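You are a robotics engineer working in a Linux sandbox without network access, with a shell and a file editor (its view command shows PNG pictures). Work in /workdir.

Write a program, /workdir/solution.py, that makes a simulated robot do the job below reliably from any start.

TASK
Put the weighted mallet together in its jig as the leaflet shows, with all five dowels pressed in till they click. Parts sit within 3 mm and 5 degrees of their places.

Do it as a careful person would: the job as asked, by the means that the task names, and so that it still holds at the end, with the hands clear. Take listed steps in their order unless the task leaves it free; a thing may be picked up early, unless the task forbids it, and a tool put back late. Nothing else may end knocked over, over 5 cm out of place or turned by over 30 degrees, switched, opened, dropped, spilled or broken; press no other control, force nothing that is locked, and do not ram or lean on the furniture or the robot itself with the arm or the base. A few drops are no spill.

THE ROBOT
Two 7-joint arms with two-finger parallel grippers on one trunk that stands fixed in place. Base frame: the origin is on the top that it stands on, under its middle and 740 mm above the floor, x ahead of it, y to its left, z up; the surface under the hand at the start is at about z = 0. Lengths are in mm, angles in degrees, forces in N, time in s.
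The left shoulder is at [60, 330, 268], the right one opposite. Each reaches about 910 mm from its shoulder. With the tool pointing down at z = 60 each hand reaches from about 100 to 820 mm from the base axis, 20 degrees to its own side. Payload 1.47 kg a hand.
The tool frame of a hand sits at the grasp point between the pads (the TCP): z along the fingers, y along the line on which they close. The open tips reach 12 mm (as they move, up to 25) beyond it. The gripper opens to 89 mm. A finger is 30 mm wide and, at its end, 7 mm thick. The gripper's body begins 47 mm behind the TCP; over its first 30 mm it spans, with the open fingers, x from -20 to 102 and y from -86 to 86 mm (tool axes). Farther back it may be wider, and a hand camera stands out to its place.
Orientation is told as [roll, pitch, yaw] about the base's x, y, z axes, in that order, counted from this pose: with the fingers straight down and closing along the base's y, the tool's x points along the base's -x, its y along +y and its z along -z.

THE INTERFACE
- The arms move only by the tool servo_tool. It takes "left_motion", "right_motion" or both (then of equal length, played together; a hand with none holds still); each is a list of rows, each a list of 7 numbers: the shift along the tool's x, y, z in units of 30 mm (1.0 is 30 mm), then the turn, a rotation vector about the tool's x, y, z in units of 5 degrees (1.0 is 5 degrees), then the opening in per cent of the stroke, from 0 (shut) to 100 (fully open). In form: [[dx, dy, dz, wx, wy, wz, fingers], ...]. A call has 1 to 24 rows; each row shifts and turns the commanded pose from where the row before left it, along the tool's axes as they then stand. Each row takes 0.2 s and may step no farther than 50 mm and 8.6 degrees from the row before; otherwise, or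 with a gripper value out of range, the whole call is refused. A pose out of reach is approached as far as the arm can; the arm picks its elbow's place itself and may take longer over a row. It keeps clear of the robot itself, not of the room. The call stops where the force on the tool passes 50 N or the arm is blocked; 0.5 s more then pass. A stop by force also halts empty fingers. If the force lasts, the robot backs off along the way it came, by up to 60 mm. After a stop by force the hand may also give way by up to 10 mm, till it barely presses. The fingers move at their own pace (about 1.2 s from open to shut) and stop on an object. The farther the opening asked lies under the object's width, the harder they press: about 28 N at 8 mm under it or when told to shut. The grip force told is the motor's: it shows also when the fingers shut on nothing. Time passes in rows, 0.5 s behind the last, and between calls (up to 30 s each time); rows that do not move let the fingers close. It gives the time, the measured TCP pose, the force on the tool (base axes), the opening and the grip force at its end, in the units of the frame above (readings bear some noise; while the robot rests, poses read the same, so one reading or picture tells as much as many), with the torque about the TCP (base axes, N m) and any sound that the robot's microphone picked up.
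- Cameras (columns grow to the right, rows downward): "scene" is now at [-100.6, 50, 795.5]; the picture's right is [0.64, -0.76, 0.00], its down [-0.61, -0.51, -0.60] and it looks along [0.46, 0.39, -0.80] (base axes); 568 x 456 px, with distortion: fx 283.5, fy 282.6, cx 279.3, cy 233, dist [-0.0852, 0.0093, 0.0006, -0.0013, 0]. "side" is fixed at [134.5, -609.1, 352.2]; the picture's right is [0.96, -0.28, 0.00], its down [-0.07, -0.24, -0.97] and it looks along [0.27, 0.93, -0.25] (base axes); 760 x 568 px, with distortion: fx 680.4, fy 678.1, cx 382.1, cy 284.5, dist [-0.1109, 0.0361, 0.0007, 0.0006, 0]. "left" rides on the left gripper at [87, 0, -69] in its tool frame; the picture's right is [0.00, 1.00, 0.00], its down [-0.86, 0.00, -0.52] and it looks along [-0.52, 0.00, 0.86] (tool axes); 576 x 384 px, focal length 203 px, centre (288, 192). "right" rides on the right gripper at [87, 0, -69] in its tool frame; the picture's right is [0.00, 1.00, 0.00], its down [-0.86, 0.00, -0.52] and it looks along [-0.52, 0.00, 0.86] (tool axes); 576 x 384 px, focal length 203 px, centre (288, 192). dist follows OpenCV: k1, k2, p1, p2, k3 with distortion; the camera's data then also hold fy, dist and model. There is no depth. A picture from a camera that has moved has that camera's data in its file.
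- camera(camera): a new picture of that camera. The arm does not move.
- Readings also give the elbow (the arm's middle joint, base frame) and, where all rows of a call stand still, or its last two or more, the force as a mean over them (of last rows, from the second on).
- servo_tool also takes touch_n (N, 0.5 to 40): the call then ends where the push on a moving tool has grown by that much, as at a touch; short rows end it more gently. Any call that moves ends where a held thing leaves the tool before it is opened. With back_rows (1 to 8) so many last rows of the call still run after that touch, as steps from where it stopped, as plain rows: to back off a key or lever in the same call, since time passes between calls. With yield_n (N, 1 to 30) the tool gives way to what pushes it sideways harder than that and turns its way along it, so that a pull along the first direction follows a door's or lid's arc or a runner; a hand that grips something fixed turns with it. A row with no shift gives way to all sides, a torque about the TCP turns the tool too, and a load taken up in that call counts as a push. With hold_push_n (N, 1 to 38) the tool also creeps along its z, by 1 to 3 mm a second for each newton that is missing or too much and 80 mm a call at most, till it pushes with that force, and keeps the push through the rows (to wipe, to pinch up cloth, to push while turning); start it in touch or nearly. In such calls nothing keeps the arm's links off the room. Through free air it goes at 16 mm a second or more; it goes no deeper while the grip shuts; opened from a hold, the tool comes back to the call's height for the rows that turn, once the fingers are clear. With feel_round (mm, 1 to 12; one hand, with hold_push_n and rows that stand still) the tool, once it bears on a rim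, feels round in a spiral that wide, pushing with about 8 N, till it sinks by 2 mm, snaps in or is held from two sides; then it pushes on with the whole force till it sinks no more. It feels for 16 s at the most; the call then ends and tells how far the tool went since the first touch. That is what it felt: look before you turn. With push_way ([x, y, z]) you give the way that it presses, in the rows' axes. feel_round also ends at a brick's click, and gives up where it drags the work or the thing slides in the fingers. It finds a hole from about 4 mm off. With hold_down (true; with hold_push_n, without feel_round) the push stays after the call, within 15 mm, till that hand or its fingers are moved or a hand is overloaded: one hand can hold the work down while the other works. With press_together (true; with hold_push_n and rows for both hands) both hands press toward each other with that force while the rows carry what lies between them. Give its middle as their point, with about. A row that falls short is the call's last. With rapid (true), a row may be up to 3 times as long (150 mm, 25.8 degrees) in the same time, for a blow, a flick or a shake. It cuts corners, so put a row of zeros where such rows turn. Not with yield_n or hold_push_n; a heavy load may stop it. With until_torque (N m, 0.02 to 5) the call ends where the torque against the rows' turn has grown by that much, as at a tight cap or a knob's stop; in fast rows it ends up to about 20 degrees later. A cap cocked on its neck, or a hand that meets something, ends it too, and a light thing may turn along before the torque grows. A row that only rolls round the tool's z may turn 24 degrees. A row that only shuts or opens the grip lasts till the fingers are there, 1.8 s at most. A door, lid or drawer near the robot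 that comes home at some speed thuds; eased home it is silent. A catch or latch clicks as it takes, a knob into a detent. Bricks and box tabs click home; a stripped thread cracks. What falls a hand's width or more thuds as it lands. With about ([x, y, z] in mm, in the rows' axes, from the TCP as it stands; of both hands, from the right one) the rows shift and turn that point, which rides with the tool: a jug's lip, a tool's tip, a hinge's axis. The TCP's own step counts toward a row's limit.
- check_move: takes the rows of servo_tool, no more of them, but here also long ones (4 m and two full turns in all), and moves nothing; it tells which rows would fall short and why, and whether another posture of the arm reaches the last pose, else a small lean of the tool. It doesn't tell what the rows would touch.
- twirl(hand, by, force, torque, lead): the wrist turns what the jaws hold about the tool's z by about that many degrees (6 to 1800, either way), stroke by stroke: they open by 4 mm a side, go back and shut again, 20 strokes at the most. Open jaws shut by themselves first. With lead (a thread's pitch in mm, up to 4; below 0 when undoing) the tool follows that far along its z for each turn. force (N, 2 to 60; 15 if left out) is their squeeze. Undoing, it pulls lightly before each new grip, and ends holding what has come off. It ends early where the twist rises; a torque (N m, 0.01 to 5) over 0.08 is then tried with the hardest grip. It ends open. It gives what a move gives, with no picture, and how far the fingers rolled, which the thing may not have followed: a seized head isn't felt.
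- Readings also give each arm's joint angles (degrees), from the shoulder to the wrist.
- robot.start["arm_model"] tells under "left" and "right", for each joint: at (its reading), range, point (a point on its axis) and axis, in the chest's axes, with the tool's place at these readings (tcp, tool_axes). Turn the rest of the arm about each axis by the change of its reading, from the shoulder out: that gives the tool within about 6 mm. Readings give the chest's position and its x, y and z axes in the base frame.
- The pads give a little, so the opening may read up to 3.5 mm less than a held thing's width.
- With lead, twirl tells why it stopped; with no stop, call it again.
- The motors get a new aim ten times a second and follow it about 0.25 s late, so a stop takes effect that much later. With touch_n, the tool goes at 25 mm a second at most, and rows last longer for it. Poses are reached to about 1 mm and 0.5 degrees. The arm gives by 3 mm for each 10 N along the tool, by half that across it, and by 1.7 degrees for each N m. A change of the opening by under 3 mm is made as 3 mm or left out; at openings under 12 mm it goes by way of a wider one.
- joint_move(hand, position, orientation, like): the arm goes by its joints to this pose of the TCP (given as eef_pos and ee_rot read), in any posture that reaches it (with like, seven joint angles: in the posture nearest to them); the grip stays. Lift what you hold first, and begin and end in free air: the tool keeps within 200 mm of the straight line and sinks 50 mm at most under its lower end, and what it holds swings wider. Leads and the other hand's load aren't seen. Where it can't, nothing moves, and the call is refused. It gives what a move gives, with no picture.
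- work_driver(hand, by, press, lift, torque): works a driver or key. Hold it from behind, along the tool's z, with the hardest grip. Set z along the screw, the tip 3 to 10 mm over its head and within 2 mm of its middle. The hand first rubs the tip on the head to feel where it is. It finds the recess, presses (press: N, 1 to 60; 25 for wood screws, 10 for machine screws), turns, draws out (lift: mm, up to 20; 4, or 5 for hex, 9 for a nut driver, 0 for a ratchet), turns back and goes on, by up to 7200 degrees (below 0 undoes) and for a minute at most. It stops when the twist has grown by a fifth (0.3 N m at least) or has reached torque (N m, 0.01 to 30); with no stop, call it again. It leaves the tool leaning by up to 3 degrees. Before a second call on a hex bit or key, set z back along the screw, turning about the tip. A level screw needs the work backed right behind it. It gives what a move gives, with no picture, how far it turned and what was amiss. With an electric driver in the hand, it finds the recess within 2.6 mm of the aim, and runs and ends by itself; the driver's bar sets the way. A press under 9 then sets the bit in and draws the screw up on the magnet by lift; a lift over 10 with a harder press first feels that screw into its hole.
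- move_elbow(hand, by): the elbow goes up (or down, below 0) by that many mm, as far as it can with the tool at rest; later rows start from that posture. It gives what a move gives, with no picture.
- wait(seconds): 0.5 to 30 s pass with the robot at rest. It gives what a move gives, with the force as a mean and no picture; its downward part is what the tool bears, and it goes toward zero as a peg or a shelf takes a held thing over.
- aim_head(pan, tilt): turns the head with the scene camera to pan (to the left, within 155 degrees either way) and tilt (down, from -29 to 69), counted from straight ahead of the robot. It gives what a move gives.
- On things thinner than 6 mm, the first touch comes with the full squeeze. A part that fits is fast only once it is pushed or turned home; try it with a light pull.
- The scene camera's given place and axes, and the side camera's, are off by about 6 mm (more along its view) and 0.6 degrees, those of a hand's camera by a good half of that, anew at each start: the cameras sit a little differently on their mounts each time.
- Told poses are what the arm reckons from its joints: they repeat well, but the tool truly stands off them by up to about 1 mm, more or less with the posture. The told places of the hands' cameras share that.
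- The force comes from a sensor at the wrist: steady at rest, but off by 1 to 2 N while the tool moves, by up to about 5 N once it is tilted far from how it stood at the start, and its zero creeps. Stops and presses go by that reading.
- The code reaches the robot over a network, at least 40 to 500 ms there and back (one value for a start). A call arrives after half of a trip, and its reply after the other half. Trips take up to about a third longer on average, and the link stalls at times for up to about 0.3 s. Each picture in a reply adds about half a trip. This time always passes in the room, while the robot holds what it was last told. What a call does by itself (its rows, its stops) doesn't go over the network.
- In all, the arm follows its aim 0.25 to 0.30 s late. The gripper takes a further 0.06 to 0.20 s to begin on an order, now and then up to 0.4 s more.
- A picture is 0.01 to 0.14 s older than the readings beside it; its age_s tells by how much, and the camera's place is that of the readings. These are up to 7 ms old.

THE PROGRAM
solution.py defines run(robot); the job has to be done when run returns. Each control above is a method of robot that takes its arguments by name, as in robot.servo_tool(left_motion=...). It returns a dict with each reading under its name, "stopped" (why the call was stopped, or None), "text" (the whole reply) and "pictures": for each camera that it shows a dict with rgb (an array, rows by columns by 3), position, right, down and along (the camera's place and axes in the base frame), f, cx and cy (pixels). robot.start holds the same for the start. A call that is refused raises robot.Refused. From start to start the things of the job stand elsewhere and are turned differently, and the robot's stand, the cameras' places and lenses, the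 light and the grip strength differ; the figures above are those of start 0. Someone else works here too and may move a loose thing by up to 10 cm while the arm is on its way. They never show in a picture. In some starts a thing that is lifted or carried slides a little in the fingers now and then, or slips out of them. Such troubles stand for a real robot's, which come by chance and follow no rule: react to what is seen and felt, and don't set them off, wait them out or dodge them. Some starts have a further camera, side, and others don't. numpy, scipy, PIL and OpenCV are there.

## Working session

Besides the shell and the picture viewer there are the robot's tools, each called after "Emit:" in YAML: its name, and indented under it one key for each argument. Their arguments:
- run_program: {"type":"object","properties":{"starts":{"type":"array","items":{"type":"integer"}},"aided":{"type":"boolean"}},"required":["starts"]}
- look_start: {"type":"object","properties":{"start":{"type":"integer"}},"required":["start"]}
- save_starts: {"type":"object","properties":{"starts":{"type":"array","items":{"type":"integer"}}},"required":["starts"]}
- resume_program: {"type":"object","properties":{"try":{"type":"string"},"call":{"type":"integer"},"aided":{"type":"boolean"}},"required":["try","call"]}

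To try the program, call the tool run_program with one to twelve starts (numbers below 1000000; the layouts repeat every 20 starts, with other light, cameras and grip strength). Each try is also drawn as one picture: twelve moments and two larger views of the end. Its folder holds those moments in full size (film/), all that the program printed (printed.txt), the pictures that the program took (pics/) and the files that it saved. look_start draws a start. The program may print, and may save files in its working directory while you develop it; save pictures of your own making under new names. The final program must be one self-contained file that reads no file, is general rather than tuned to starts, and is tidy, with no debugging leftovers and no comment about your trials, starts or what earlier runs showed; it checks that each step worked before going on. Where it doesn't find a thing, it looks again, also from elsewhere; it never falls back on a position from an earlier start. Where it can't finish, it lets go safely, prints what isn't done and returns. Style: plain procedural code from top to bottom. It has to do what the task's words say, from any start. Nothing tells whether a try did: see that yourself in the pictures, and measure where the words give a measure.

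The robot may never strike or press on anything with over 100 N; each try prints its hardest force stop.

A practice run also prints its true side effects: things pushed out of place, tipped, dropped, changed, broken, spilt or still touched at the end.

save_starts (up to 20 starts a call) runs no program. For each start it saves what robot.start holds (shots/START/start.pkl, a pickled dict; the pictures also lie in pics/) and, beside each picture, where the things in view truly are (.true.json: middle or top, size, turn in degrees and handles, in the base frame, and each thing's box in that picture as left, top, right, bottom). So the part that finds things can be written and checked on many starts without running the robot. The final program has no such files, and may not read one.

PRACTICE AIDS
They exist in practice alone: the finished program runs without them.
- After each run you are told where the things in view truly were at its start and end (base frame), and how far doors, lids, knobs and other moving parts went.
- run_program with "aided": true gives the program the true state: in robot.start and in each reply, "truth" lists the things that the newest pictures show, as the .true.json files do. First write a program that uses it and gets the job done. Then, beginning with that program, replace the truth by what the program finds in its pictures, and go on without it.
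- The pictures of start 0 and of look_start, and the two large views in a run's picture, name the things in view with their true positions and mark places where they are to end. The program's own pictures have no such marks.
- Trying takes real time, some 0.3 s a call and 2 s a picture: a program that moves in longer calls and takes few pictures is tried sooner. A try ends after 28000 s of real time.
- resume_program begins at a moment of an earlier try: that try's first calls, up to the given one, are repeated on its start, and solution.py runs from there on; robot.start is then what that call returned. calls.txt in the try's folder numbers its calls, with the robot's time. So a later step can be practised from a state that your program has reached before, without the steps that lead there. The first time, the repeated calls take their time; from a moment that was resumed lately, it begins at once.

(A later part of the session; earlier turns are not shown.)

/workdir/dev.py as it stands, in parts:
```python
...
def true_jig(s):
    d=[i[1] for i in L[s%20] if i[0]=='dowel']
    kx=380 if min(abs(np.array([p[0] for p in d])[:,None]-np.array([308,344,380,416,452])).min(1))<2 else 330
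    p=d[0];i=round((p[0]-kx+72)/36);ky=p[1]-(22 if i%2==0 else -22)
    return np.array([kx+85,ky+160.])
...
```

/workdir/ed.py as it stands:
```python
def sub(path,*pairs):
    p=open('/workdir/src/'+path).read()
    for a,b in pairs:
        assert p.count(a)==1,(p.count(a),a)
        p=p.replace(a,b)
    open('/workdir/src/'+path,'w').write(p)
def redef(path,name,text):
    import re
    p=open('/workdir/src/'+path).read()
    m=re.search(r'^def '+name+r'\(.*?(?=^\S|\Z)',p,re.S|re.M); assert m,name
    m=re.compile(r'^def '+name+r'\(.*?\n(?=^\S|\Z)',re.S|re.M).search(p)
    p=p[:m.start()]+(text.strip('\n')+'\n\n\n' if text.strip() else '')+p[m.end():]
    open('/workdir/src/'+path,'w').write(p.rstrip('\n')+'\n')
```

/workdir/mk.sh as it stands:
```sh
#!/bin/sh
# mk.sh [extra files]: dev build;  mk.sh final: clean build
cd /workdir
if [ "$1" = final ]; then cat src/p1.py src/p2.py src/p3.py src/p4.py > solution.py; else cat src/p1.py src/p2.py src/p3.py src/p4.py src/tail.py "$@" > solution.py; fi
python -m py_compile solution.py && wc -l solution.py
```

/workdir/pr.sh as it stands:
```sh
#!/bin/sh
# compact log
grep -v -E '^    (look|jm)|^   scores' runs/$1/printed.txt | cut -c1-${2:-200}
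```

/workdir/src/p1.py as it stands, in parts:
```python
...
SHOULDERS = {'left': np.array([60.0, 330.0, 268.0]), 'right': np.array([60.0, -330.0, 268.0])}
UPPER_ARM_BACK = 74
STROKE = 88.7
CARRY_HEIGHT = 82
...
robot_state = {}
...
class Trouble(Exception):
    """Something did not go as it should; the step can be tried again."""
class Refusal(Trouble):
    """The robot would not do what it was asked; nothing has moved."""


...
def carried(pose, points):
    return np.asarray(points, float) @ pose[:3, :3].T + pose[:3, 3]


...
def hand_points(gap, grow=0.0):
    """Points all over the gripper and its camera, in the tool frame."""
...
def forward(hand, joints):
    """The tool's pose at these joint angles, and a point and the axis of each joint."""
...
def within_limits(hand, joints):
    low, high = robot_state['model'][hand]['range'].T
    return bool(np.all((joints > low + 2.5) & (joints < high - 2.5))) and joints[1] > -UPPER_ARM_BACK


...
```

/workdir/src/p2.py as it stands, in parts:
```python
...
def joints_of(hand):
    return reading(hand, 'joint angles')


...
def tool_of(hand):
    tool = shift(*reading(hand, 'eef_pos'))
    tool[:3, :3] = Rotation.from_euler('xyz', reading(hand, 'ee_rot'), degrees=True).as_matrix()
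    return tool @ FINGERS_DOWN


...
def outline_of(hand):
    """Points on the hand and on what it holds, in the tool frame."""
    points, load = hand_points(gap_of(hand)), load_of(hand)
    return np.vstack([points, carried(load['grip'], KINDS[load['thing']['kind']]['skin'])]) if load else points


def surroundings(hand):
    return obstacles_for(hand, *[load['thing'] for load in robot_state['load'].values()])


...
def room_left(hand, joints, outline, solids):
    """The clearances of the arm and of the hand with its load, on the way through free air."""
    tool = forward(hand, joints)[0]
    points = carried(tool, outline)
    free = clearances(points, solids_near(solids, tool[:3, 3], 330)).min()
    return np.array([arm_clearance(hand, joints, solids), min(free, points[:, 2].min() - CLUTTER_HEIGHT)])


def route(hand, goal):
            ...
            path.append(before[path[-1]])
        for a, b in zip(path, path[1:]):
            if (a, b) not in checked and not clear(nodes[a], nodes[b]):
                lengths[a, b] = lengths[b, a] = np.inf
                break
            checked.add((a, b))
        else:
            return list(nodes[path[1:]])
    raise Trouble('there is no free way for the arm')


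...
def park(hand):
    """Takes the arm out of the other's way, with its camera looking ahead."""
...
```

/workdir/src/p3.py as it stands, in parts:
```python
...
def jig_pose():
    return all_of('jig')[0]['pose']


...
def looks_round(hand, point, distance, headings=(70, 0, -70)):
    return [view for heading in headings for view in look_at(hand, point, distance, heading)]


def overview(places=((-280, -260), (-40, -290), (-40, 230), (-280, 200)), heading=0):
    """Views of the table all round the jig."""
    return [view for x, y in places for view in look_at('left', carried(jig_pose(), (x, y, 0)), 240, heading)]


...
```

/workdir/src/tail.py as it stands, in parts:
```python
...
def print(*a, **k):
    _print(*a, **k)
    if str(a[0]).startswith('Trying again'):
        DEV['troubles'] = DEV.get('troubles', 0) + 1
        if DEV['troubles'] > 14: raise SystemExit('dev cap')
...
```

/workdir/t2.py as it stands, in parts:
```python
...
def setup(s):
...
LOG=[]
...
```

```bash
cd /workdir; cat > t7.py <<'E'
exec(open('/workdir/t2.py').read().split("if __name__")[0])
np.set_printoptions(precision=0,suppress=True)
for s in range(20):
    setup(s); j=joints_of('left'); print(s,j,tool_of('left')[:3,3],true_jig(s),room_left('left',j,hand_points(88),surroundings('left')), joints_of('right'),tool_of('right')[:3,3])
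E
python t7.py
```

```text
0 [-51. -23.  13. 118.   5.  85. 140.] [358. 539. 356.] [465. 250.] [56. 15.] [  26.   24.   15.   80.   -6.   77. -139.] [532.  28. 264.]
1 [  36.  -26.  -18.  133.   -8.   72. -157.] [398. 235. 272.] [465. 150.] [ 24. 159.] [  49.  -17.  -11.  121.   -3.   75. -141.] [379. -98. 304.]
2 [-33. -18.  10. 121.   3.  78. 156.] [421. 466. 317.] [465. 350.] [103. 188.] [  43.    2.    5.  101.   -0.   78. -132.] [391.  29. 314.]
3 [-63. -24.  28. 126.  12.  75. 140.] [385. 512. 293.] [415. 400.] [100. 192.] [  41.   16.    4.   91.   -1.   72. -135.] [459.  62. 257.]
4 [-57. -34.  49. 131.  26.  74. 159.] [428. 318. 256.] [465. 150.] [ 92. 136.] [  13.   17.   25.   92.   -8.   73. -141.] [520. -18. 260.]
5 [  26.  -19.   -5.  122.   -2.   77. -158.] [420. 197. 312.] [415. 100.] [ 12. 146.] [  42.   -8.  -13.  118.   -2.   69. -150.] [ 446. -123.  267.]
6 [-67. -20.  42. 123.  14.  72. 149.] [443. 463. 279.] [465. 350.] [102. 191.] [  41.   19.    6.   83.   -2.   78. -133.] [456.  80. 288.]
7 [-56. -53.  26. 147.  20.  84. 138.] [296. 414. 270.] [465. 350.] [ 50. 164.] [  45.    5.    5.  100.   -0.   75. -130.] [388.  54. 294.]
8 [-39. -24.   6. 126.   2.  78. 146.] [363. 514. 312.] [465. 250.] [81. 40.] [  36.   12.    6.   91.   -2.   77. -137.] [462.  32. 294.]
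9 [-52. -28.  19. 123.   9.  84. 144.] [368. 488. 342.] [465. 250.] [97. 67.] [  30.    9.   10.   89.   -2.   82. -139.] [463.   6. 330.]
10 [-33. -34.  17. 136.  10.  77. 159.] [370. 392. 288.] [465. 150.] [92. 62.] [  37.   14.    6.   81.   -2.   85. -136.] [461.  40. 342.]
11 [-60. -22.  28. 126.  11.  73. 144.] [400. 501. 284.] [465. 350.] [101. 153.] [  48.    8.    4.   94.   -1.   78. -128.] [384.  78. 307.]
12 [-45. -24.  19. 125.   8.  78. 151.] [399. 466. 313.] [465. 250.] [100.  88.] [  29.    7.   11.   95.   -1.   78. -140.] [462.  -8. 310.]
13 [  38.  -11.  -25.  124.   -5.   66. -164.] [474. 246. 247.] [415. 100.] [ 11. 158.] [  83.  -17.  -50.  117.  -14.   74. -142.] [ 442. -141.  292.]
14 [  45.  -31.  -39.  136.  -20.   70. -162.] [414. 331. 248.] [465. 200.] [ 31. 174.] [  37.   -8.    4.  116.    1.   72. -139.] [390. -40. 284.]
15 [  84.   68. -118.  120.   56.  101.  135.] [466. 315. 260.] [415. 100.] [ 5. 89.] [ 101.  -35.  -66.  120.  -32.   79. -133.] [ 456. -188.  270.]
16 [-49. -22.  29. 114.  10.  85. 157.] [433. 415. 356.] [465. 150.] [80. 39.] [  26.    5.   12.   97.   -1.   78. -142.] [463. -23. 311.]
17 [   8.  -30.    3.  128.    1.   81. -170.] [381. 263. 326.] [465. 100.] [ 19. 140.] [  48.  -18.  -11.  117.   -3.   81. -142.] [ 377. -105.  337.]
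18 [  37.  -23.   -4.  123.   -2.   80. -146.] [367. 138. 327.] [465. 100.] [ -0. 215.] [  83.  -38.  -58.  128.  -33.   77. -140.] [ 436. -251.  256.]
19 [-65. -14.  40. 117.   9.  74. 152.] [460. 480. 292.] [465. 200.] [65. 24.] [  13.   10.   24.   97.   -4.   74. -143.] [492. -33. 282.]
```

```bash
cd /workdir; cat > t7.py <<'E'
exec(open('/workdir/t2.py').read().split("if __name__")[0])
np.set_printoptions(precision=0,suppress=True)
_route=route
def route(hand,goal):
    t0=time.time()
    try: r=_route(hand,goal)
    except Trouble:
        print('  FAIL',hand,joints_of(hand),goal,forward(hand,goal)[0][:3,3],room_left(hand,joints_of(hand),outline_of(hand),surroundings(hand)),room_left(hand,goal,outline_of(hand),surroundings(hand)),time.time()-t0); raise Refusal('x')
    print('  ',hand,joints_of(hand),'->',*r,forward(hand,goal)[0][:3,3]); return r
for s in (5,13,15,18):
    setup(s); print(s); park('right')
    n=len(looks_round('left', carried(jig_pose(), (-70, -60, 0)), 170, (90, 0, -90)))+len(overview()); print('   views',n,len(LOG))
E
python t7.py
```

```text
5
   right [  42.   -8.  -13.  118.   -2.   69. -150.] -> [-19. -40.   0. 136.   0.  84. 126.] [ 320. -420.  320.]
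   left [  26.  -19.   -5.  122.   -2.   77. -158.] -> [ 46.  -8.   0. 136.  -0.  52. 136.] [345.  40. 170.]
   left [ 46.  -8.   0. 136.  -0.  52. 136.] -> [ 45.  -8.   0. 136.  -0.  52.  46.] [345.  40. 170.]
   left [ 45.  -8.   0. 136.  -0.  52.  46.] -> [ 45.  -8.   0. 136.  -0.  52. -45.] [345.  40. 170.]
  FAIL left [ 45.  -8.   0. 136.  -0.  52. -45.] [-169.  -40.  -80.   92.  -40.   95.  110.] [ 135. -160.  340.] [ 61. 113.] [32. 28.] 3.604523181915283
  FAIL left [ 45.  -8.   0. 136.  -0.  52. -45.] [-169.  -40.  -80.   92.  -40.   95.  140.] [ 135. -160.  340.] [ 61. 113.] [32. 33.] 3.795527696609497
  FAIL left [ 45.  -8.   0. 136.  -0.  52. -45.] [-169.  -40.  -80.   92.  -40.   95.   80.] [ 135. -160.  340.] [ 61. 113.] [32. 27.] 3.7628896236419678
  FAIL left [ 45.  -8.   0. 136.  -0.  52. -45.] [-169.  -40.  -80.   92.  -40.   95.  170.] [ 135. -160.  340.] [ 61. 113.] [32. 44.] 3.821340560913086
  FAIL left [ 45.  -8.   0. 136.  -0.  52. -45.] [-169.  -40.  -80.   92.  -40.   95.   50.] [ 135. -160.  340.] [ 61. 113.] [32. 33.] 4.149386405944824
   left [ 45.  -8.   0. 136.  -0.  52. -45.] -> [59. 27.  0. 78. -0. 74. 59.] [ 375. -190.  240.]
   left [59. 27.  0. 78. -0. 74. 59.] -> [ 19.  -5.   5. 115.   2.  73.  21.] [ -0. -31.   0. 144.  -0.  68.  -0.] [375. 330. 240.]
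   left [ -0. -31.   0. 144.  -0.  68.  -0.] -> [ -7. -61.  20. 156.  12.  98.   1.] [193. 277. 232.]
   views 6 12
13
   right [  83.  -17.  -50.  117.  -14.   74. -142.] -> [-19. -40.   0. 136.   0.  84. 126.] [ 320. -420.  320.]
   left [  38.  -11.  -25.  124.   -5.   66. -164.] -> [ 45.  -8.   0. 136.   0.  52. 135.] [345.  40. 170.]
   left [ 45.  -8.   0. 136.   0.  52. 135.] -> [ 45.  -8.   0. 136.   0.  52.  45.] [345.  40. 170.]
   left [ 45.  -8.   0. 136.   0.  52.  45.] -> [ 45.  -8.   0. 136.   0.  52. -45.] [345.  40. 170.]
  FAIL left [ 45.  -8.   0. 136.   0.  52. -45.] [-169.  -40.  -80.   92.  -40.   95.  110.] [ 135. -160.  340.] [ 61. 113.] [32. 28.] 3.6572978496551514
  FAIL left [ 45.  -8.   0. 136.   0.  52. -45.] [-169.  -40.  -80.   92.  -40.   95.  140.] [ 135. -160.  340.] [ 61. 113.] [32. 33.] 3.4514520168304443
  FAIL left [ 45.  -8.   0. 136.   0.  52. -45.] [-169.  -40.  -80.   92.  -40.   95.   80.] [ 135. -160.  340.] [ 61. 113.] [32. 27.] 3.9777605533599854
  FAIL left [ 45.  -8.   0. 136.   0.  52. -45.] [-169.  -40.  -80.   92.  -40.   95.  170.] [ 135. -160.  340.] [ 61. 113.] [32. 44.] 3.829986810684204
  FAIL left [ 45.  -8.   0. 136.   0.  52. -45.] [-169.  -40.  -80.   92.  -40.   95.   50.] [ 135. -160.  340.] [ 61. 113.] [32. 33.] 4.103335618972778
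   left [ 45.  -8.   0. 136.   0.  52. -45.] -> [59. 27.  0. 78.  0. 74. 59.] [ 375. -190.  240.]
   left [59. 27.  0. 78.  0. 74. 59.] -> [ 17.  -5.   3. 112.  -5.  62.  28.] [ -0. -31.   0. 144.   0.  68.  -0.] [375. 330. 240.]
   left [ -0. -31.   0. 144.   0.  68.  -0.] -> [ -7. -61.  20. 156.  12.  98.   1.] [193. 277. 232.]
   views 6 24
15
   right [ 101.  -35.  -66.  120.  -32.   79. -133.] -> [-19. -40.   0. 136.  -0.  84. 126.] [ 320. -420.  320.]
   left [  84.   68. -118.  120.   56.  101.  135.] -> [ 68.  24. -63. 118.  28.  86. 135.] [ 45.  -8.   0. 136.   0.  52. 135.] [345.  40. 170.]
   left [ 45.  -8.   0. 136.   0.  52. 135.] -> [ 45.  -8.   0. 136.  -0.  52.  45.] [345.  40. 170.]
   left [ 45.  -8.   0. 136.  -0.  52.  45.] -> [ 46.  -8.   0. 136.  -0.  52. -44.] [345.  40. 170.]
  FAIL left [ 46.  -8.   0. 136.  -0.  52. -44.] [-169.  -40.  -80.   92.  -40.   95.  110.] [ 135. -160.  340.] [ 61. 113.] [32. 28.] 4.847179651260376
  FAIL left [ 46.  -8.   0. 136.  -0.  52. -44.] [-169.  -40.  -80.   92.  -40.   95.  140.] [ 135. -160.  340.] [ 61. 113.] [32. 33.] 4.23722767829895
  FAIL left [ 46.  -8.   0. 136.  -0.  52. -44.] [-169.  -40.  -80.   92.  -40.   95.   80.] [ 135. -160.  340.] [ 61. 113.] [32. 27.] 4.034298658370972
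  FAIL left [ 46.  -8.   0. 136.  -0.  52. -44.] [-169.  -40.  -80.   92.  -40.   95.  170.] [ 135. -160.  340.] [ 61. 113.] [32. 44.] 4.407186269760132
  FAIL left [ 46.  -8.   0. 136.  -0.  52. -44.] [-169.  -40.  -80.   92.  -40.   95.   50.] [ 135. -160.  340.] [ 61. 113.] [32. 33.] 4.342779159545898
   left [ 46.  -8.   0. 136.  -0.  52. -44.] -> [59. 27.  0. 78. -0. 74. 59.] [ 375. -190.  240.]
   left [59. 27.  0. 78. -0. 74. 59.] -> [  6. -22.   6. 135.  -2.  71.   9.] [ -0. -31.   0. 144.  -0.  68.   0.] [375. 330. 240.]
   left [ -0. -31.   0. 144.  -0.  68.   0.] -> [ -7. -61.  20. 156.  12.  98.   1.] [193. 277. 232.]
   views 6 39
18
   right [  83.  -38.  -58.  128.  -33.   77. -140.] -> [-19. -40.   0. 136.   0.  84. 126.] [ 320. -420.  320.]
   left [  37.  -23.   -4.  123.   -2.   80. -146.] -> [ 41.  -1.   0. 128.  -0.  53. 131.] [395.  40. 170.]
   left [ 41.  -1.   0. 128.  -0.  53. 131.] -> [ 41.  -1.   0. 128.  -0.  53.  41.] [395.  40. 170.]
   left [ 41.  -1.   0. 128.  -0.  53.  41.] -> [ 41.  -1.   0. 128.  -0.  53. -49.] [395.  40. 170.]
   left [ 41.  -1.   0. 128.  -0.  53. -49.] -> [ 76.   6.   0. 107.  -0.  66.  76.] [ 185. -160.  240.]
   left [ 76.   6.   0. 107.  -0.  66.  76.] -> [55. 34.  0. 68. -0. 78. 55.] [ 425. -190.  240.]
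   left [55. 34.  0. 68. -0. 78. 55.] -> [ -0. -21.   0. 136.  -0.  65.  -0.] [425. 330. 240.]
   left [ -0. -21.   0. 136.  -0.  65.  -0.] -> [-12. -48.  20. 151.  11.  90.  -2.] [245. 286. 232.]
   views 7 52
```

```bash
cd /workdir; cat > e1.py <<'E'
from ed import sub,redef
sub('p1.py',
("""    low, high = robot_state['model'][hand]['range'].T
    return bool(np.all((joints > low + 2.5) & (joints < high - 2.5))) and joints[1] > -UPPER_ARM_BACK
""","""    \"\"\"Whether the joints are in their ranges, with the upper arm well away from the trunk.\"\"\"
    low, high = robot_state['model'][hand]['range'].T
    return np.all((joints > low + 2.5) & (joints < high - 2.5)) and abs(joints[0]) < 130 and joints[1] > -74
"""),
("UPPER_ARM_BACK = 74\n",""),
('"""The robot would not do what it was asked; nothing has moved."""','"""A move cannot be made; nothing has gone wrong by it."""'),
)
sub('p2.py',("raise Trouble('there is no free way for the arm')","raise Refusal('there is no free way for the arm')"))
E
python e1.py && ./mk.sh && python t7.py | grep -E "FAIL|views"
```

```text
1592 solution.py
   views 6 12
   views 6 25
   views 6 40
   views 7 53
```

Emit:
run_program:
  starts: [0,1,2,5]
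  aided: true

```text
start 0: the program ran to its end; ended at 1098 s after 500 calls; force stops 0; side effects: none; picture: runs/008_start0/film.png
truly, at the start (base frame, mm): marked cheek middle [168.0, 526.0, 9.0], turned 22.0 degrees; mallet handle middle [319.0, 396.0, 11.0], turned -91.0 degrees; red cheek middle [543.0, 465.0, 9.0], turned -174.0 degrees; core block middle [228.0, 48.0, 11.0], turned -129.0 degrees; brass weight middle [168.0, 139.0, 11.0], turned -4.0 degrees; core block middle [334.0, -29.0, 11.0], turned 80.0 degrees; brass weight middle [517.0, 70.0, 11.0], turned 36.0 degrees; dowel middle [308.0, 112.0, 31.0], turned -90.0 degrees; dowel middle [344.0, 68.0, 31.0], turned -90.0 degrees; dowel middle [380.0, 112.0, 31.0], turned -90.0 degrees; dowel middle [416.0, 68.0, 31.0], turned -90.0 degrees; dowel middle [452.0, 112.0, 31.0], turned -90.0 degrees; leaflet middle [669.0, 187.0, 133.0], turned -92.0 degrees; vice screw middle [376.0, -151.0, 18.0], turned -89.0 degrees; vice screw middle [376.0, -221.0, 18.0], turned -91.0 degrees; vice screw middle [376.0, -286.0, 18.0], turned -88.0 degrees
truly, at the end (base frame, mm): marked cheek middle [465.0, 250.0, 17.0], turned 90.0 degrees; mallet handle middle [319.0, 396.0, 11.0], turned -91.0 degrees; red cheek middle [543.0, 465.0, 9.0], turned -174.0 degrees; core block middle [228.0, 48.0, 11.0], turned -129.0 degrees; brass weight middle [168.0, 139.0, 11.0], turned -4.0 degrees; core block middle [334.0, -29.0, 11.0], turned 80.0 degrees; brass weight middle [517.0, 70.0, 11.0], turned 36.0 degrees; dowel middle [446.0, 291.0, 38.0], turned -78.0 degrees; dowel middle [446.0, 209.0, 39.0], turned -90.0 degrees; dowel middle [465.0, 250.0, 39.0], turned -90.0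 degrees; dowel middle [485.0, 291.0, 39.0], turned -89.0 degrees; dowel middle [452.0, 112.0, 31.0], turned -82.0 degrees; vice screw middle [376.0, -286.0, 18.0], turned -88.0 degrees; vice screw middle [376.0, -221.0, 18.0], turned -91.0 degrees; padauk socket knob middle [365.0, -632.0, 17.0], turned -68.0 degrees; vice screw middle [376.0, -151.0, 18.0], turned -89.0 degrees
5.4, 0.0, 12.4]
    servo [261.2, 247.6, 55.0] aim [260.4, 248.0, 52.2] F [-0.1, -0.9, 1.1] gap 29.6  stopped in row 12 (left hand): the force on the tool changed by as muc
Trying again, as the fingers met something on their way down to the dowel.
    look 90 line_up_over [908s]
  confirm True [0.69, 0.39, 0.18] dowel [259.0, 260.4, 26.1] yaw -89.1 tilt 94.5 | err [-187.0, -30.6, -11.9] ttilt 0
  pick left spare [308.0, 111.0, 4.0] head 91 tilt 50 w 10+20 tcp [-22.9, 0.0, 9.9]
    servo [261.3, 245.6, 53.2] aim [260.3, 245.4, 50.0] F [0.0, -1.3, 0.9] gap 30.3  stopped in row 12 (left hand): the force on the tool changed by as muc
Trying again, as the fingers met something on their way down to the dowel.
    look 91 line_up_over [937s]
  confirm True [0.52, 0.27, 0.18] dowel [259.1, 260.4, 26.1] yaw -88.0 tilt 94.5 | err [-186.9, -30.6, -11.9] ttilt 0
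  pick left spare [308.0, 111.0, 4.0] head -87 tilt 40 w 10+12 tcp [-24.6, 0.0, 2.1]
    servo [261.1, 237.7, 54.8] aim [260.7, 237.6, 52.7] F [-0.1, -1.2, 0.6] gap 22.1  stopped in row 12 (left hand): the force on the tool changed by as muc
Trying again, as the fingers met something on their way down to the dowel.
    look 92 line_up_over [967s]
  confirm True [0.69, 0.29, 0.29] dowel [259.2, 260.2, 26.1] yaw -89.6 tilt 94.5 | err [-186.8, -30.8, -11.9] ttilt 0
  pick left spare [308.0, 111.0, 4.0] head 91 tilt 40 w 10+12 tcp [-26.3, 0.0, 2.1]
Trying again, as the fingers did not close on the dowel.
    look 93 line_up_over [1012s]
  confirm True [0.5, 0.19, 0.16] dowel [259.2, 260.3, 26.1] yaw -88.9 tilt 94.5 | err [-186.8, -30.7, -11.9] ttilt 0
  pick left spare [308.0, 111.0, 4.0] head -88 tilt 30 w 10+12 tcp [-27.1, 0.0, 3.5]
Trying again, as the fingers did not close on the dowel.
    jm left [260.0, 236.0, 122.0] like [53.0, -4.0, 0.0, 147.0, -27.0, 82.0, -20.0] got [45.0, -4.0, 8.0, 148.0, -26.0, 82.0, -20.0] 
    look 94 line_up_over [1064s]
  confirm True [0.41, 0.28, 0.23] dowel [259.2, 260.3, 26.1] yaw -89.2 tilt 94.5 | err [-186.8, -30.7, -11.9] ttilt 0
  pick left spare [308.0, 111.0, 4.0] head -89 tilt 50 w 10+12 tcp [-24.6, 0.0, 1.0]
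    servo [260.5, 237.3, 53.5] aim [260.2, 236.8, 52.8] F [0.0, -0.7, 1.2] gap 22.1  stopped in row 12 (left hand): the force on the tool changed by as muc
Trying again, as the fingers did not close on the dowel.
Giving up, as the dowel could not be put in its place. Not in place: dowel, handle, block, block, weight, weight, red cheek
END [1098s] real 615 looks 94

start 1: the program ran to its end; ended at 744 s after 517 calls; force stops 0; side effects: none; picture: runs/008_start1/film.png
truly, at the start (base frame, mm): marked cheek middle [256.0, 422.0, 9.0], turned -132.0 degrees; mallet handle middle [348.0, 282.0, 11.0], turned -91.0 degrees; red cheek middle [411.0, 411.0, 9.0], turned -54.0 degrees; core block middle [209.0, -153.0, 11.0], turned -171.0 degrees; brass weight middle [369.0, -91.0, 11.0], turned 90.0 degrees; core block middle [233.0, 0.0, 11.0], turned 3.0 degrees; brass weight middle [366.0, -155.0, 11.0], turned 89.0 degrees; dowel middle [308.0, 12.0, 31.0], turned -90.0 degrees; dowel middle [344.0, -32.0, 31.0], turned -90.0 degrees; dowel middle [380.0, 12.0, 31.0], turned -90.0 degrees; dowel middle [416.0, -32.0, 31.0], turned -90.0 degrees; dowel middle [452.0, 12.0, 31.0], turned -90.0 degrees; vice screw middle [376.0, -251.0, 18.0], turned -89.0 degrees; leaflet middle [669.0, 73.0, 133.0], turned -87.0 degrees; vice screw middle [376.0, -321.0, 18.0], turned -91.0 degrees; vice screw middle [376.0, -386.0, 18.0], turned -88.0 degrees
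truly, at the end (base frame, mm): marked cheek middle [465.0, 151.0, 17.0], turned -90.0 degrees; mallet handle middle [371.0, 150.0, 37.0], turned -90.0 degrees; red cheek middle [465.0, 150.0, 57.0], turned 90.0 degrees; core block middle [465.0, 192.0, 37.0], turned -90.0 degrees; brass weight middle [465.0, 110.0, 37.0], turned 92.0 degrees; core block middle [465.0, 110.0, 37.0], turned 90.0 degrees; brass weight middle [465.0, 192.0, 37.0], turned 89.0 degrees; dowel middle [445.0, 192.0, 39.0], turned -79.0 degrees; dowel middle [446.0, 110.0, 40.0], turned -78.0 degrees; dowel middle [465.0, 151.0, 39.0], turned -89.0 degrees; dowel middle [485.0, 192.0, 38.0], turned -89.0 degrees; dowel middle [485.0, 110.0, 39.0], turned -89.0 degrees; leaflet middle [669.0, 73.0, 133.0], turned -87.0 degrees; vice screw middle [376.0, -386.0, 18.0], turned -88.0 degrees; vice screw middle [376.0, -321.0, 18.0], turned -91.0 degrees; vice screw middle [376.0, -251.0, 18.0], turned -89.0 degrees
0.2, -0.5] ttilt 0
  pick left final head 0 tilt 0 w 20+20 tcp [0.0, 0.0, 34.1]
    look 71 aim_at [664s]
  grip 0.64 d [0.1, 0.0, -0.0] rot [-0.0, 0.1, 0.0] reg [-0.0, 0.2, -0.2] weight [464.3, 110.3, 92.3] yaw 0.4 tilt 0.2 | err [-0.7, 0.3, 0.3] ttilt 1
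    look 72 aim_at [669s]
  grip 0.59 d [0.1, -0.0, -0.1] rot [-0.0, 0.1, 0.0] reg [0.1, 0.3, -0.2] weight [464.1, 111.1, 65.3] yaw 0.4 tilt 0.5 | err [0.1, 0.1, 0.3] ttilt 1
    look 73 aim_at [672s]
  grip 0.59 d [0.1, 0.0, -0.1] rot [-0.0, 0.1, 0.0] reg [-0.2, 0.3, -0.2] weight [465.0, 110.8, 65.8] yaw 0.4 tilt 0.1 | err [-0.0, -0.2, -0.2] ttilt 1
    look 74 aim_at [674s]
  grip 0.59 d [0.1, -0.0, -0.1] rot [-0.0, 0.1, 0.0] reg [-0.2, 0.2, -0.3] weight [464.1, 110.8, 65.4] yaw 0.4 tilt 0.1 | err [0.1, -0.2, 0.4] ttilt 1
  lowered True height 14.3 (release 14, entry 22)
    look 75 inspect [685s]
  inspect 2.7 [0.55, 0.57, 0.57, 0.14, 0.1, 0.11, 0.09] off [-0.6, -0.0, 2.7] weight [463.7, 110.5, 39.2] yaw 0.5 tilt 0.0 | err [-0.3, 0.5, 2.2] ttilt 0
    servo [463.9, 110.8, 72.6] aim [463.7, 110.5, 65.4] F [-0.1, -0.5, 0.6] gap 0.0  stopped in row 20 (left hand): the force on the tool changed by as muc
  pushed to 10 N: tcp z 72.5 clicks 5
  pressed 10: felt 1.1
    look 76 inspect [706s]
  inspect 0.4 [0.82, 0.84, 0.53, 0.19, 0.13, 0.3, 0.27] off [-0.1, -0.0, 0.4] weight [464.2, 110.5, 36.9] yaw 0.5 tilt 0.0 | err [0.2, 0.5, -0.1] ttilt 0
STEP ('red cheek', 0, 0) [706s] real 383
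    look 77 line_up_over [712s]
  confirm True [0.87, 0.83] red cheek [410.9, 411.9, 9.0] yaw 36.8 tilt 0.0 | err [-0.1, 0.9, 0.0] dyaw 0.8 ttilt 0
  pick left final head -53 tilt 0 w 58+20 tcp [0.0, 0.0, 24.1]
    look 78 aim_at [727s]
  grip 0.74 d [0.3, -0.0, 1.2] rot [-0.0, 0.5, -0.0] reg [-0.3, 0.9, 0.2] red cheek [463.1, 152.6, 89.9] yaw -179.6 tilt 0.2 | err [-0.9, 0.6, -0.1] dyaw 0.4 ttilt 0
    look 79 aim_at [730s]
  grip 0.73 d [0.0, -0.0, -0.0] rot [-0.0, 0.0, -0.0] reg [-0.1, 0.7, 0.1] red cheek [464.5, 150.7, 82.2] yaw -179.6 tilt 0.2 | err [-0.5, 0.7, 0.2] dyaw 0.4 ttilt 0
    servo [464.8, 149.7, 73.5] aim [464.8, 149.8, 70.2] F [-0.1, -0.1, 0.1] gap 58.1  stopped in row 14 (left hand): the force on the tool changed by as muc
  lowered True height 0.2 (release 0, entry 18)
    look 80 inspect [742s]
  inspect 0.5 [0.72, 0.72, 0.72, 0.37, 0.28, 0.25] off [0.1, -0.5, 0.5] red cheek [464.2, 150.5, 57.5] yaw 0.5 tilt 0.1 | err [-0.8, 0.5, 0.5] dyaw 0.5 ttilt 0
The mallet is put together.
END [744s] real 404 looks 80

start 2: the program ran to its end; ended at 1259 s after 631 calls; force stops 0; side effects: none; picture: runs/008_start2/film.png
truly, at the start (base frame, mm): marked cheek middle [121.0, 613.0, 9.0], turned -130.0 degrees; mallet handle middle [261.0, 489.0, 11.0], turned -85.0 degrees; red cheek middle [396.0, 596.0, 9.0], turned 153.0 degrees; core block middle [264.0, 105.0, 11.0], turned -23.0 degrees; brass weight middle [223.0, 196.0, 11.0], turned 105.0 degrees; core block middle [458.0, 67.0, 11.0], turned 140.0 degrees; brass weight middle [501.0, 252.0, 11.0], turned 93.0 degrees; dowel middle [308.0, 212.0, 31.0], turned -90.0 degrees; dowel middle [344.0, 168.0, 31.0], turned -90.0 degrees; dowel middle [380.0, 212.0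, 31.0], turned -90.0 degrees; dowel middle [416.0, 168.0, 31.0], turned -90.0 degrees; dowel middle [452.0, 212.0, 31.0], turned -90.0 degrees; vice screw middle [376.0, -51.0, 18.0], turned -89.0 degrees; vice screw middle [376.0, -121.0, 18.0], turned -91.0 degrees; leaflet middle [663.0, 420.0, 133.0], turned -94.0 degrees; vice screw middle [376.0, -186.0, 18.0], turned -88.0 degrees
truly, at the end (base frame, mm): marked cheek middle [465.0, 351.0, 17.0], turned -90.0 degrees; mallet handle middle [371.0, 351.0, 37.0], turned -90.0 degrees; red cheek middle [396.0, 596.0, 9.0], turned 153.0 degrees; core block middle [465.0, 392.0, 37.0], turned 89.0 degrees; brass weight middle [349.0, 297.0, 26.0], turned 0.0 degrees; core block middle [464.0, 310.0, 37.0], turned -91.0 degrees; brass weight middle [501.0, 252.0, 11.0], turned 93.0 degrees; dowel middle [446.0, 392.0, 39.0], turned -77.0 degrees; dowel middle [445.0, 310.0, 40.0], turned -91.0 degrees; dowel middle [465.0, 351.0, 39.0], turned -91.0 degrees; dowel middle [485.0, 392.0, 40.0], turned -91.0 degrees; dowel middle [484.0, 310.0, 38.0], turned -80.0 degrees; padauk socket knob middle [365.0, -532.0, 17.0], turned -68.0 degrees; leaflet middle [663.0, 420.0, 133.0], turned -94.0 degrees; vice screw middle [376.0, -51.0, 18.0], turned -89.0 degrees; vice screw middle [376.0, -186.0, 18.0], turned -88.0 degrees
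 [0.3, -0.3, 1.7] ttilt 90
  seated 0.01
    look 103 look_at [1086s]
    look 104 look_at [1092s]
    look 105 look_at [1096s]
    look 106 look_at [1101s]
    look 107 look_at [1107s]
    look 108 look_at [1114s]
  settled 0.18 (15 views) weight [349.2, 296.5, 27.1] yaw 0.5 tilt 11.2 | err [0.2, -0.5, 1.1] ttilt 90
  settled 0.13 (15 views) weight [449.9, -31.9, 13.8] yaw 91.0 tilt 83.0 | err [-51.1, -283.9, 2.8] ttilt 0
  settled 0.00 (15 views) weight [348.6, 296.7, 19.4] yaw 177.5 tilt 94.3 | err [-0.4, -0.3, -6.6] ttilt 90
  settled 0.09 (15 views) weight [449.5, -110.4, 11.1] yaw 1.9 tilt 16.9 | err [-51.5, -362.4, 0.1] ttilt 0
  settled 0.00 (15 views) weight [447.9, -108.2, -1.8] yaw 178.9 tilt 102.1 | err [-53.1, -360.2, -12.8] ttilt 0
  seated 0.02
    look 109 look_at [1136s]
    look 110 look_at [1141s]
    look 111 look_at [1146s]
  settled 0.19 (3 views) weight [349.1, 296.5, 27.7] yaw -0.5 tilt 10.1 | err [0.1, -0.5, 1.7] ttilt 90
  seated 0.02
    look 112 look_at [1152s]
    look 113 look_at [1157s]
    look 114 look_at [1162s]
  settled 0.20 (3 views) weight [349.1, 296.1, 28.2] yaw 0.5 tilt 11.0 | err [0.1, -0.9, 2.2] ttilt 90
  seated 0.02
    look 115 look_at [1169s]
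    look 116 look_at [1175s]
    look 117 look_at [1180s]
    look 118 look_at [1184s]
    look 119 look_at [1191s]
    look 120 look_at [1198s]
  settled 0.19 (27 views) weight [349.2, 296.2, 27.2] yaw -0.7 tilt 11.3 | err [0.2, -0.8, 1.2] ttilt 90
  settled 0.13 (27 views) weight [449.9, -31.8, 14.0] yaw 91.9 tilt 83.7 | err [-51.1, -283.8, 3.0] ttilt 0
  settled 0.00 (27 views) weight [348.5, 296.8, 19.3] yaw 176.3 tilt 94.1 | err [-0.5, -0.2, -6.7] ttilt 90
  settled 0.11 (27 views) weight [449.3, -106.6, 9.9] yaw 2.5 tilt 20.1 | err [-51.7, -358.6, -1.1] ttilt 0
  settled 0.00 (27 views) weight [448.1, -107.9, -1.3] yaw 179.4 tilt 101.2 | err [-52.9, -359.9, -12.3] ttilt 0
  seated 0.02
    look 121 look_at [1231s]
    look 122 look_at [1236s]
    look 123 look_at [1241s]
  settled 0.18 (3 views) weight [349.3, 296.9, 27.5] yaw -1.2 tilt 10.6 | err [0.3, -0.1, 1.5] ttilt 90
  seated 0.02
    look 124 look_at [1248s]
    look 125 look_at [1253s]
    look 126 look_at [1258s]
  settled 0.19 (3 views) weight [349.0, 297.0, 28.1] yaw 0.5 tilt 10.2 | err [-0.0, -0.0, 2.1] ttilt 90
  seated 0.01
Trying again, as the weight was not found.
  seek weight [354.0, 295.7, 26.0] yaw 90.0 tilt 90.0 | err [5.0, -1.3, 0.0] ttilt 90 [1258s]
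STOP dev cap
END [1258s] real 648 looks 126

start 5: the program ran to its end; ended at 327 s after 177 calls; force stops 0; side effects: none; picture: runs/008_start5/film.png
truly, at the start (base frame, mm): marked cheek middle [213.0, 362.0, 9.0], turned -54.0 degrees; mallet handle middle [329.0, 242.0, 11.0], turned -93.0 degrees; red cheek middle [449.0, 376.0, 9.0], turned -90.0 degrees; core block middle [97.0, -188.0, 11.0], turned 160.0 degrees; brass weight middle [461.0, -37.0, 11.0], turned 1.0 degrees; core block middle [538.0, -185.0, 11.0], turned -159.0 degrees; brass weight middle [437.0, -109.0, 11.0], turned -121.0 degrees; dowel middle [258.0, -38.0, 31.0], turned -90.0 degrees; dowel middle [294.0, -82.0, 31.0], turned -90.0 degrees; dowel middle [330.0, -38.0, 31.0], turned -90.0 degrees; dowel middle [366.0, -82.0, 31.0], turned -90.0 degrees; dowel middle [402.0, -38.0, 31.0], turned -90.0 degrees; leaflet middle [601.0, 84.0, 133.0], turned -93.0 degrees; vice screw middle [326.0, -301.0, 18.0], turned -89.0 degrees; vice screw middle [326.0, -371.0, 18.0], turned -91.0 degrees; vice screw middle [326.0, -436.0, 18.0], turned -88.0 degrees
truly, at the end (base frame, mm): marked cheek middle [410.0, 376.0, 24.0], turned -104.0 degrees; mallet handle middle [329.0, 242.0, 11.0], turned -93.0 degrees; red cheek middle [449.0, 376.0, 9.0], turned -90.0 degrees; core block middle [97.0, -188.0, 11.0], turned 160.0 degrees; brass weight middle [461.0, -37.0, 11.0], turned 1.0 degrees; core block middle [538.0, -185.0, 11.0], turned -159.0 degrees; brass weight middle [437.0, -109.0, 11.0], turned -121.0 degrees; dowel middle [258.0, -38.0, 31.0], turned -90.0 degrees; dowel middle [294.0, -82.0, 31.0], turned -90.0 degrees; dowel middle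 [330.0, -38.0, 31.0], turned -90.0 degrees; dowel middle [366.0, -82.0, 31.0], turned -90.0 degrees; dowel middle [402.0, -38.0, 31.0], turned -90.0 degrees; vice screw middle [326.0, -436.0, 18.0], turned -88.0 degrees; vice screw middle [326.0, -371.0, 18.0], turned -91.0 degrees; vice screw middle [326.0, -301.0, 18.0], turned -89.0 degrees; leaflet middle [624.0, -610.0, 133.0], turned -90.0 degrees
 376.3, 19.0] yaw 165.6 tilt 7.4 | err [1.6, 0.3, -5.0] dyaw -0.4 ttilt 21
  settled 0.00 (3 views) marked cheek [397.9, 321.9, 14.3] yaw 168.1 tilt 8.6 | err [-12.1, -54.1, -9.7] dyaw 2.1 ttilt 21
  seated 0.05
    look 11 look_at [124s]
    look 12 look_at [126s]
    look 13 look_at [131s]
  settled 0.00 (3 views) marked cheek [411.1, 376.5, 17.6] yaw 166.0 tilt 6.9 | err [1.1, 0.5, -6.4] dyaw -0.0 ttilt 21
  seated 0.05
    look 14 look_at [137s]
    look 15 look_at [140s]
    look 16 look_at [144s]
  settled 0.00 (3 views) marked cheek [399.3, 326.9, 15.8] yaw 169.7 tilt 9.7 | err [-10.7, -49.1, -8.2] dyaw 3.7 ttilt 21
  seated 0.06
    look 17 look_at [154s]
    look 18 look_at [159s]
    look 19 look_at [162s]
    look 20 look_at [166s]
    look 21 look_at [176s]
  seated 0.07
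    look 22 look_at [186s]
    look 23 look_at [191s]
    look 24 look_at [195s]
    look 25 look_at [200s]
    look 26 look_at [211s]
  seated 0.07
Trying again, as the marked cheek was not found.
  seek marked cheek [414.8, 376.2, 31.0] yaw -20.9 tilt 24.1 | err [4.8, 0.2, 7.0] dyaw -6.9 ttilt 21 [211s]
    jm left [352.0, 99.0, 174.0] like [29.0, -3.0, 10.0, 128.0, -1.0, 71.0, 52.0] got [40.0, -3.0, -0.0, 127.0, -2.0, 71.0, 52.0] 
    look 27 look_at [224s]
    look 28 look_at [227s]
    look 29 look_at [232s]
  settled 0.00 (3 views) marked cheek [410.9, 376.6, 17.0] yaw 166.1 tilt 7.2 | err [0.9, 0.6, -7.0] dyaw 0.1 ttilt 21
  settled 0.00 (3 views) marked cheek [397.7, 321.2, 13.8] yaw 168.1 tilt 8.9 | err [-12.3, -54.8, -10.2] dyaw 2.1 ttilt 21
  seated 0.05
    look 30 look_at [238s]
    look 31 look_at [241s]
    look 32 look_at [245s]
  settled 0.00 (3 views) marked cheek [410.7, 376.8, 16.9] yaw 166.1 tilt 6.9 | err [0.7, 0.8, -7.1] dyaw 0.1 ttilt 21
  seated 0.06
    look 33 look_at [251s]
    look 34 look_at [255s]
    look 35 look_at [259s]
  settled 0.00 (3 views) marked cheek [399.3, 325.6, 16.2] yaw 168.7 tilt 7.3 | err [-10.7, -50.4, -7.8] dyaw 2.7 ttilt 21
  seated 0.07
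    look 36 look_at [269s]
    look 37 look_at [274s]
    look 38 look_at [277s]
    look 39 look_at [282s]
    look 40 look_at [293s]
  seated 0.06
    look 41 look_at [305s]
    look 42 look_at [310s]
    look 43 look_at [313s]
    look 44 look_at [318s]
    look 45 look_at [327s]
  seated 0.06
Trying again, as the marked cheek was not found.
  seek marked cheek [414.8, 376.2, 31.0] yaw -20.9 tilt 24.1 | err [4.8, 0.2, 7.0] dyaw -6.9 ttilt 21 [327s]
STOP dev cap
END [327s] real 207 looks 45
```

```bash
cd /workdir; ./pr.sh 008_start0 190 | sed -n '/STEP (.dowel., 19.5, -41)/,$p' | head -70; echo; ./pr.sh 008_start0 190 | grep -E "Trying|STEP"
```

```text
STEP ('dowel', 19.5, -41) [413s] real 207
  confirm True [0.79, 0.24, 0.0] dowel [451.9, 112.0, 31.0] yaw 0.2 tilt 0.0 | err [-0.1, -0.0, 0.0] ttilt 0
  pick left final head 0 tilt 0 w 10+20 tcp [0.0, 0.0, 58.0]
Trying again, as the dowel slipped out of the fingers.
  seek dowel [451.2, 110.5, 103.6] yaw 0.1 tilt 0.3 | err [-0.8, -1.5, 72.6] ttilt 0 [433s]
  settled 0.36 (3 views) dowel [278.0, 236.4, 23.7] yaw 86.8 tilt 82.6 | err [-168.0, 27.4, -15.3] ttilt 0
  settled 0.36 (3 views) dowel [277.8, 236.4, 23.5] yaw 86.7 tilt 82.2 | err [-168.2, 27.4, -15.5] ttilt 0
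  settled 0.00 (3 views) dowel [500.4, 266.8, 14.6] yaw -93.0 tilt 95.1 | err [15.4, -24.2, -24.4] ttilt 1
  settled 0.36 (3 views) dowel [278.0, 236.4, 23.7] yaw 88.9 tilt 82.5 | err [-168.0, 27.4, -15.3] ttilt 0
  settled 0.35 (3 views) dowel [440.4, 84.4, 23.5] yaw -173.8 tilt 91.2 | err [-11.6, -27.6, -7.5] ttilt 0
  seated 0.02
  settled 0.20 (3 views) dowel [274.7, 237.8, 29.9] yaw -81.2 tilt 93.8 | err [-171.3, 28.8, -9.1] ttilt 0
  seated 0.05
  settled 0.00 (3 views) dowel [272.5, 238.8, 13.3] yaw 90.9 tilt 85.6 | err [-173.5, 29.8, -25.7] ttilt 0
  seated 0.04
  settled 0.29 (15 views) dowel [260.4, 260.3, 28.9] yaw 91.9 tilt 80.6 | err [-185.6, -30.7, -9.1] ttilt 0
  settled 0.31 (15 views) dowel [591.0, 314.8, 27.1] yaw 72.4 tilt 78.7 | err [106.0, 23.8, -11.9] ttilt 1
  settled 0.13 (15 views) dowel [587.5, 312.6, 29.6] yaw 69.0 tilt 79.1 | err [102.5, 21.6, -9.4] ttilt 1
  settled 0.00 (15 views) dowel [319.5, 59.2, 17.8] yaw 176.9 tilt 90.3 | err [-132.5, -52.8, -13.2] ttilt 0
  settled 0.00 (15 views) dowel [430.8, 84.0, 17.8] yaw 153.9 tilt 72.9 | err [-21.2, -28.0, -13.2] ttilt 0
  seated 0.03
  settled 0.16 (3 views) dowel [592.1, 314.0, 22.3] yaw 73.7 tilt 68.1 | err [107.1, 23.0, -16.7] ttilt 1
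  seated 0.03
  settled 0.22 (3 views) dowel [261.2, 260.4, 32.0] yaw 92.8 tilt 86.7 | err [-184.8, -30.6, -6.0] ttilt 0
  seated 0.02
  settled 0.00 (27 views) dowel [331.9, 59.4, 18.2] yaw -179.7 tilt 90.3 | err [-120.1, -52.6, -12.8] ttilt 0
  settled 0.00 (27 views) dowel [433.2, 80.7, 23.5] yaw 148.5 tilt 75.5 | err [-18.8, -31.3, -7.5] ttilt 0
  settled 0.14 (27 views) dowel [461.7, 116.7, 43.9] yaw 0.5 tilt 13.1 | err [9.7, 4.7, 12.9] ttilt 0
  settled 0.24 (27 views) dowel [581.7, 88.1, 42.2] yaw -0.2 tilt 12.5 | err [129.7, -23.9, 11.2] ttilt 0
  settled 0.13 (27 views) dowel [218.3, 388.6, 20.8] yaw -22.2 tilt 95.5 | err [-227.7, 97.6, -17.2] ttilt 0
  seated 0.03
  settled 0.14 (3 views) dowel [584.9, 89.1, 48.5] yaw 0.2 tilt 21.2 | err [132.9, -22.9, 17.5] ttilt 0
  seated 0.04
  settled 0.13 (3 views) dowel [339.3, 59.5, 20.3] yaw -175.3 tilt 90.3 | err [-112.7, -52.5, -10.7] ttilt 0
  seated 0.04
Trying again, as the dowel was not found.
  seek dowel [451.2, 110.5, 103.6] yaw 0.1 tilt 0.3 | err [-0.8, -1.5, 72.6] ttilt 0 [658s]
  settled 0.38 (3 views) dowel [278.0, 236.8, 23.6] yaw 87.3 tilt 83.7 | err [-168.0, 27.8, -15.4] ttilt 0
  settled 0.24 (3 views) dowel [279.7, 255.5, 25.6] yaw 89.8 tilt 88.5 | err [-166.3, -35.5, -12.4] ttilt 0
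  settled 0.15 (3 views) dowel [277.1, 262.7, 20.1] yaw 137.0 tilt 88.0 | err [-168.9, -28.3, -17.9] ttilt 0
  settled 0.31 (3 views) dowel [440.8, 81.7, 27.5] yaw 6.6 tilt 86.0 | err [-11.2, -30.3, -3.5] ttilt 0
  settled 0.07 (3 views) dowel [499.0, 266.5, 17.0] yaw 113.3 tilt 88.4 | err [14.0, -24.5, -22.0] ttilt 1
  seated 0.03
  settled 0.00 (3 views) dowel [268.6, 240.9, 13.5] yaw -94.7 tilt 97.7 | err [-177.4, 31.9, -25.5] ttilt 0
  seated 0.03
  settled 0.00 (3 views) dowel [272.4, 241.9, 15.6] yaw 93.5 tilt 74.8 | err [-173.6, 32.9, -23.4] ttilt 0
  seated 0.04
  settled 0.28 (15 views) dowel [260.9, 259.6, 30.6] yaw 93.9 tilt 85.1 | err [-185.1, -31.4, -7.4] ttilt 0
  settled 0.28 (15 views) dowel [260.9, 259.6, 30.6] yaw 93.0 tilt 85.2 | err [-185.1, -31.4, -7.4] ttilt 0
  settled 0.31 (15 views) dowel [454.7, -191.4, 9.6] yaw 88.7 tilt 81.6 | err [2.7, -303.4, -21.4] ttilt 0
  settled 0.00 (15 views) dowel [375.4, 96.6, 16.6] yaw 166.6 tilt 90.9 | err [-76.6, -15.4, -14.4] ttilt 0
  settled 0.19 (15 views) dowel [440.9, 81.4, 19.0] yaw 170.1 tilt 86.9 | err [-11.1, -30.6, -12.0] ttilt 0
  seated 0.03
  settled 0.37 (3 views) dowel [260.7, 259.0, 26.1] yaw -88.8 tilt 94.5 | err [-185.3, -32.0, -11.9] ttilt 0
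  seated 0.02
  seek found dowel [260.7, 259.0, 26.1] yaw -88.8 tilt 94.5 | err [-185.3, -32.0, -11.9] ttilt 0
  confirm True [0.48, 0.28, 0.21] dowel [259.0, 259.0, 26.1] yaw -88.6 tilt 94.5 | err [-187.0, -32.0, -11.9] ttilt 0
  pick left spare [308.0, 111.0, 4.0] head -88 tilt 40 w 10+20 tcp [-24.6, 0.0, 11.0]
    servo [260.7, 246.5, 54.6] aim [260.3, 245.5, 52.4] F [-0.3, -1.3, 1.3] gap 29.9  stopped in row 12 (left hand): the force on the tool changed by as muc
Trying again, as the fingers met something on their way down to the dowel.
  confirm True [0.67, 0.32, 0.18] dowel [259.3, 260.4, 26.1] yaw -89.6 tilt 94.5 | err [-186.7, -30.6, -11.9] ttilt 0
  pick left spare [308.0, 111.0, 4.0] head 91 tilt 40 w 10+20 tcp [-24.6, 0.0, 11.0]
    servo [260.4, 245.8, 54.6] aim [260.2, 246.0, 51.6] F [-0.2, -1.3, 1.0] gap 30.3  stopped in row 12 (left hand): the force on the tool changed by as muc
Trying again, as the fingers met something on their way down to the dowel.
  confirm True [0.45, 0.23, 0.23] dowel [259.3, 260.5, 26.1] yaw -89.1 tilt 94.5 | err [-186.7, -30.5, -11.9] ttilt 0
  pick left spare [308.0, 111.0, 4.0] head -89 tilt 30 w 10+20 tcp [-25.4, 0.0, 12.4]
    servo [260.4, 247.6, 55.0] aim [260.0, 248.0, 52.6] F [-0.1, -1.1, 0.6] gap 29.9  stopped in row 12 (left hand): the force on the tool changed by as muc
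Trying again, as the fingers met something on their way down to the dowel.
  confirm True [0.51, 0.22, 0.2] dowel [259.0, 260.5, 26.1] yaw -88.4 tilt 94.5 | err [-187.0, -30.5, -11.9] ttilt 0
  pick left spare [308.0, 111.0, 4.0] head -88 tilt 50 w 10+20 tcp [-22.9, 0.0, 9.9]

STEP ('marked cheek', 0, 0) [50s] real 54
STEP ('dowel', -19.5, 41) [112s] real 76
STEP ('dowel', -19.5, -41) [186s] real 106
STEP ('dowel', 0, 0) [263s] real 140
STEP ('dowel', 19.5, 41) [340s] real 176
STEP ('dowel', 19.5, -41) [413s] real 207
Trying again, as the dowel slipped out of the fingers.
Trying again, as the dowel was not found.
Trying again, as the fingers met something on their way down to the dowel.
Trying again, as the fingers met something on their way down to the dowel.
Trying again, as the fingers met something on their way down to the dowel.
Trying again, as the fingers met something on their way down to the dowel.
Trying again, as the fingers met something on their way down to the dowel.
Trying again, as the fingers met something on their way down to the dowel.
Trying again, as the fingers met something on their way down to the dowel.
Trying again, as the fingers did not close on the dowel.
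Trying again, as the fingers did not close on the dowel.
Trying again, as the fingers did not close on the dowel.
```

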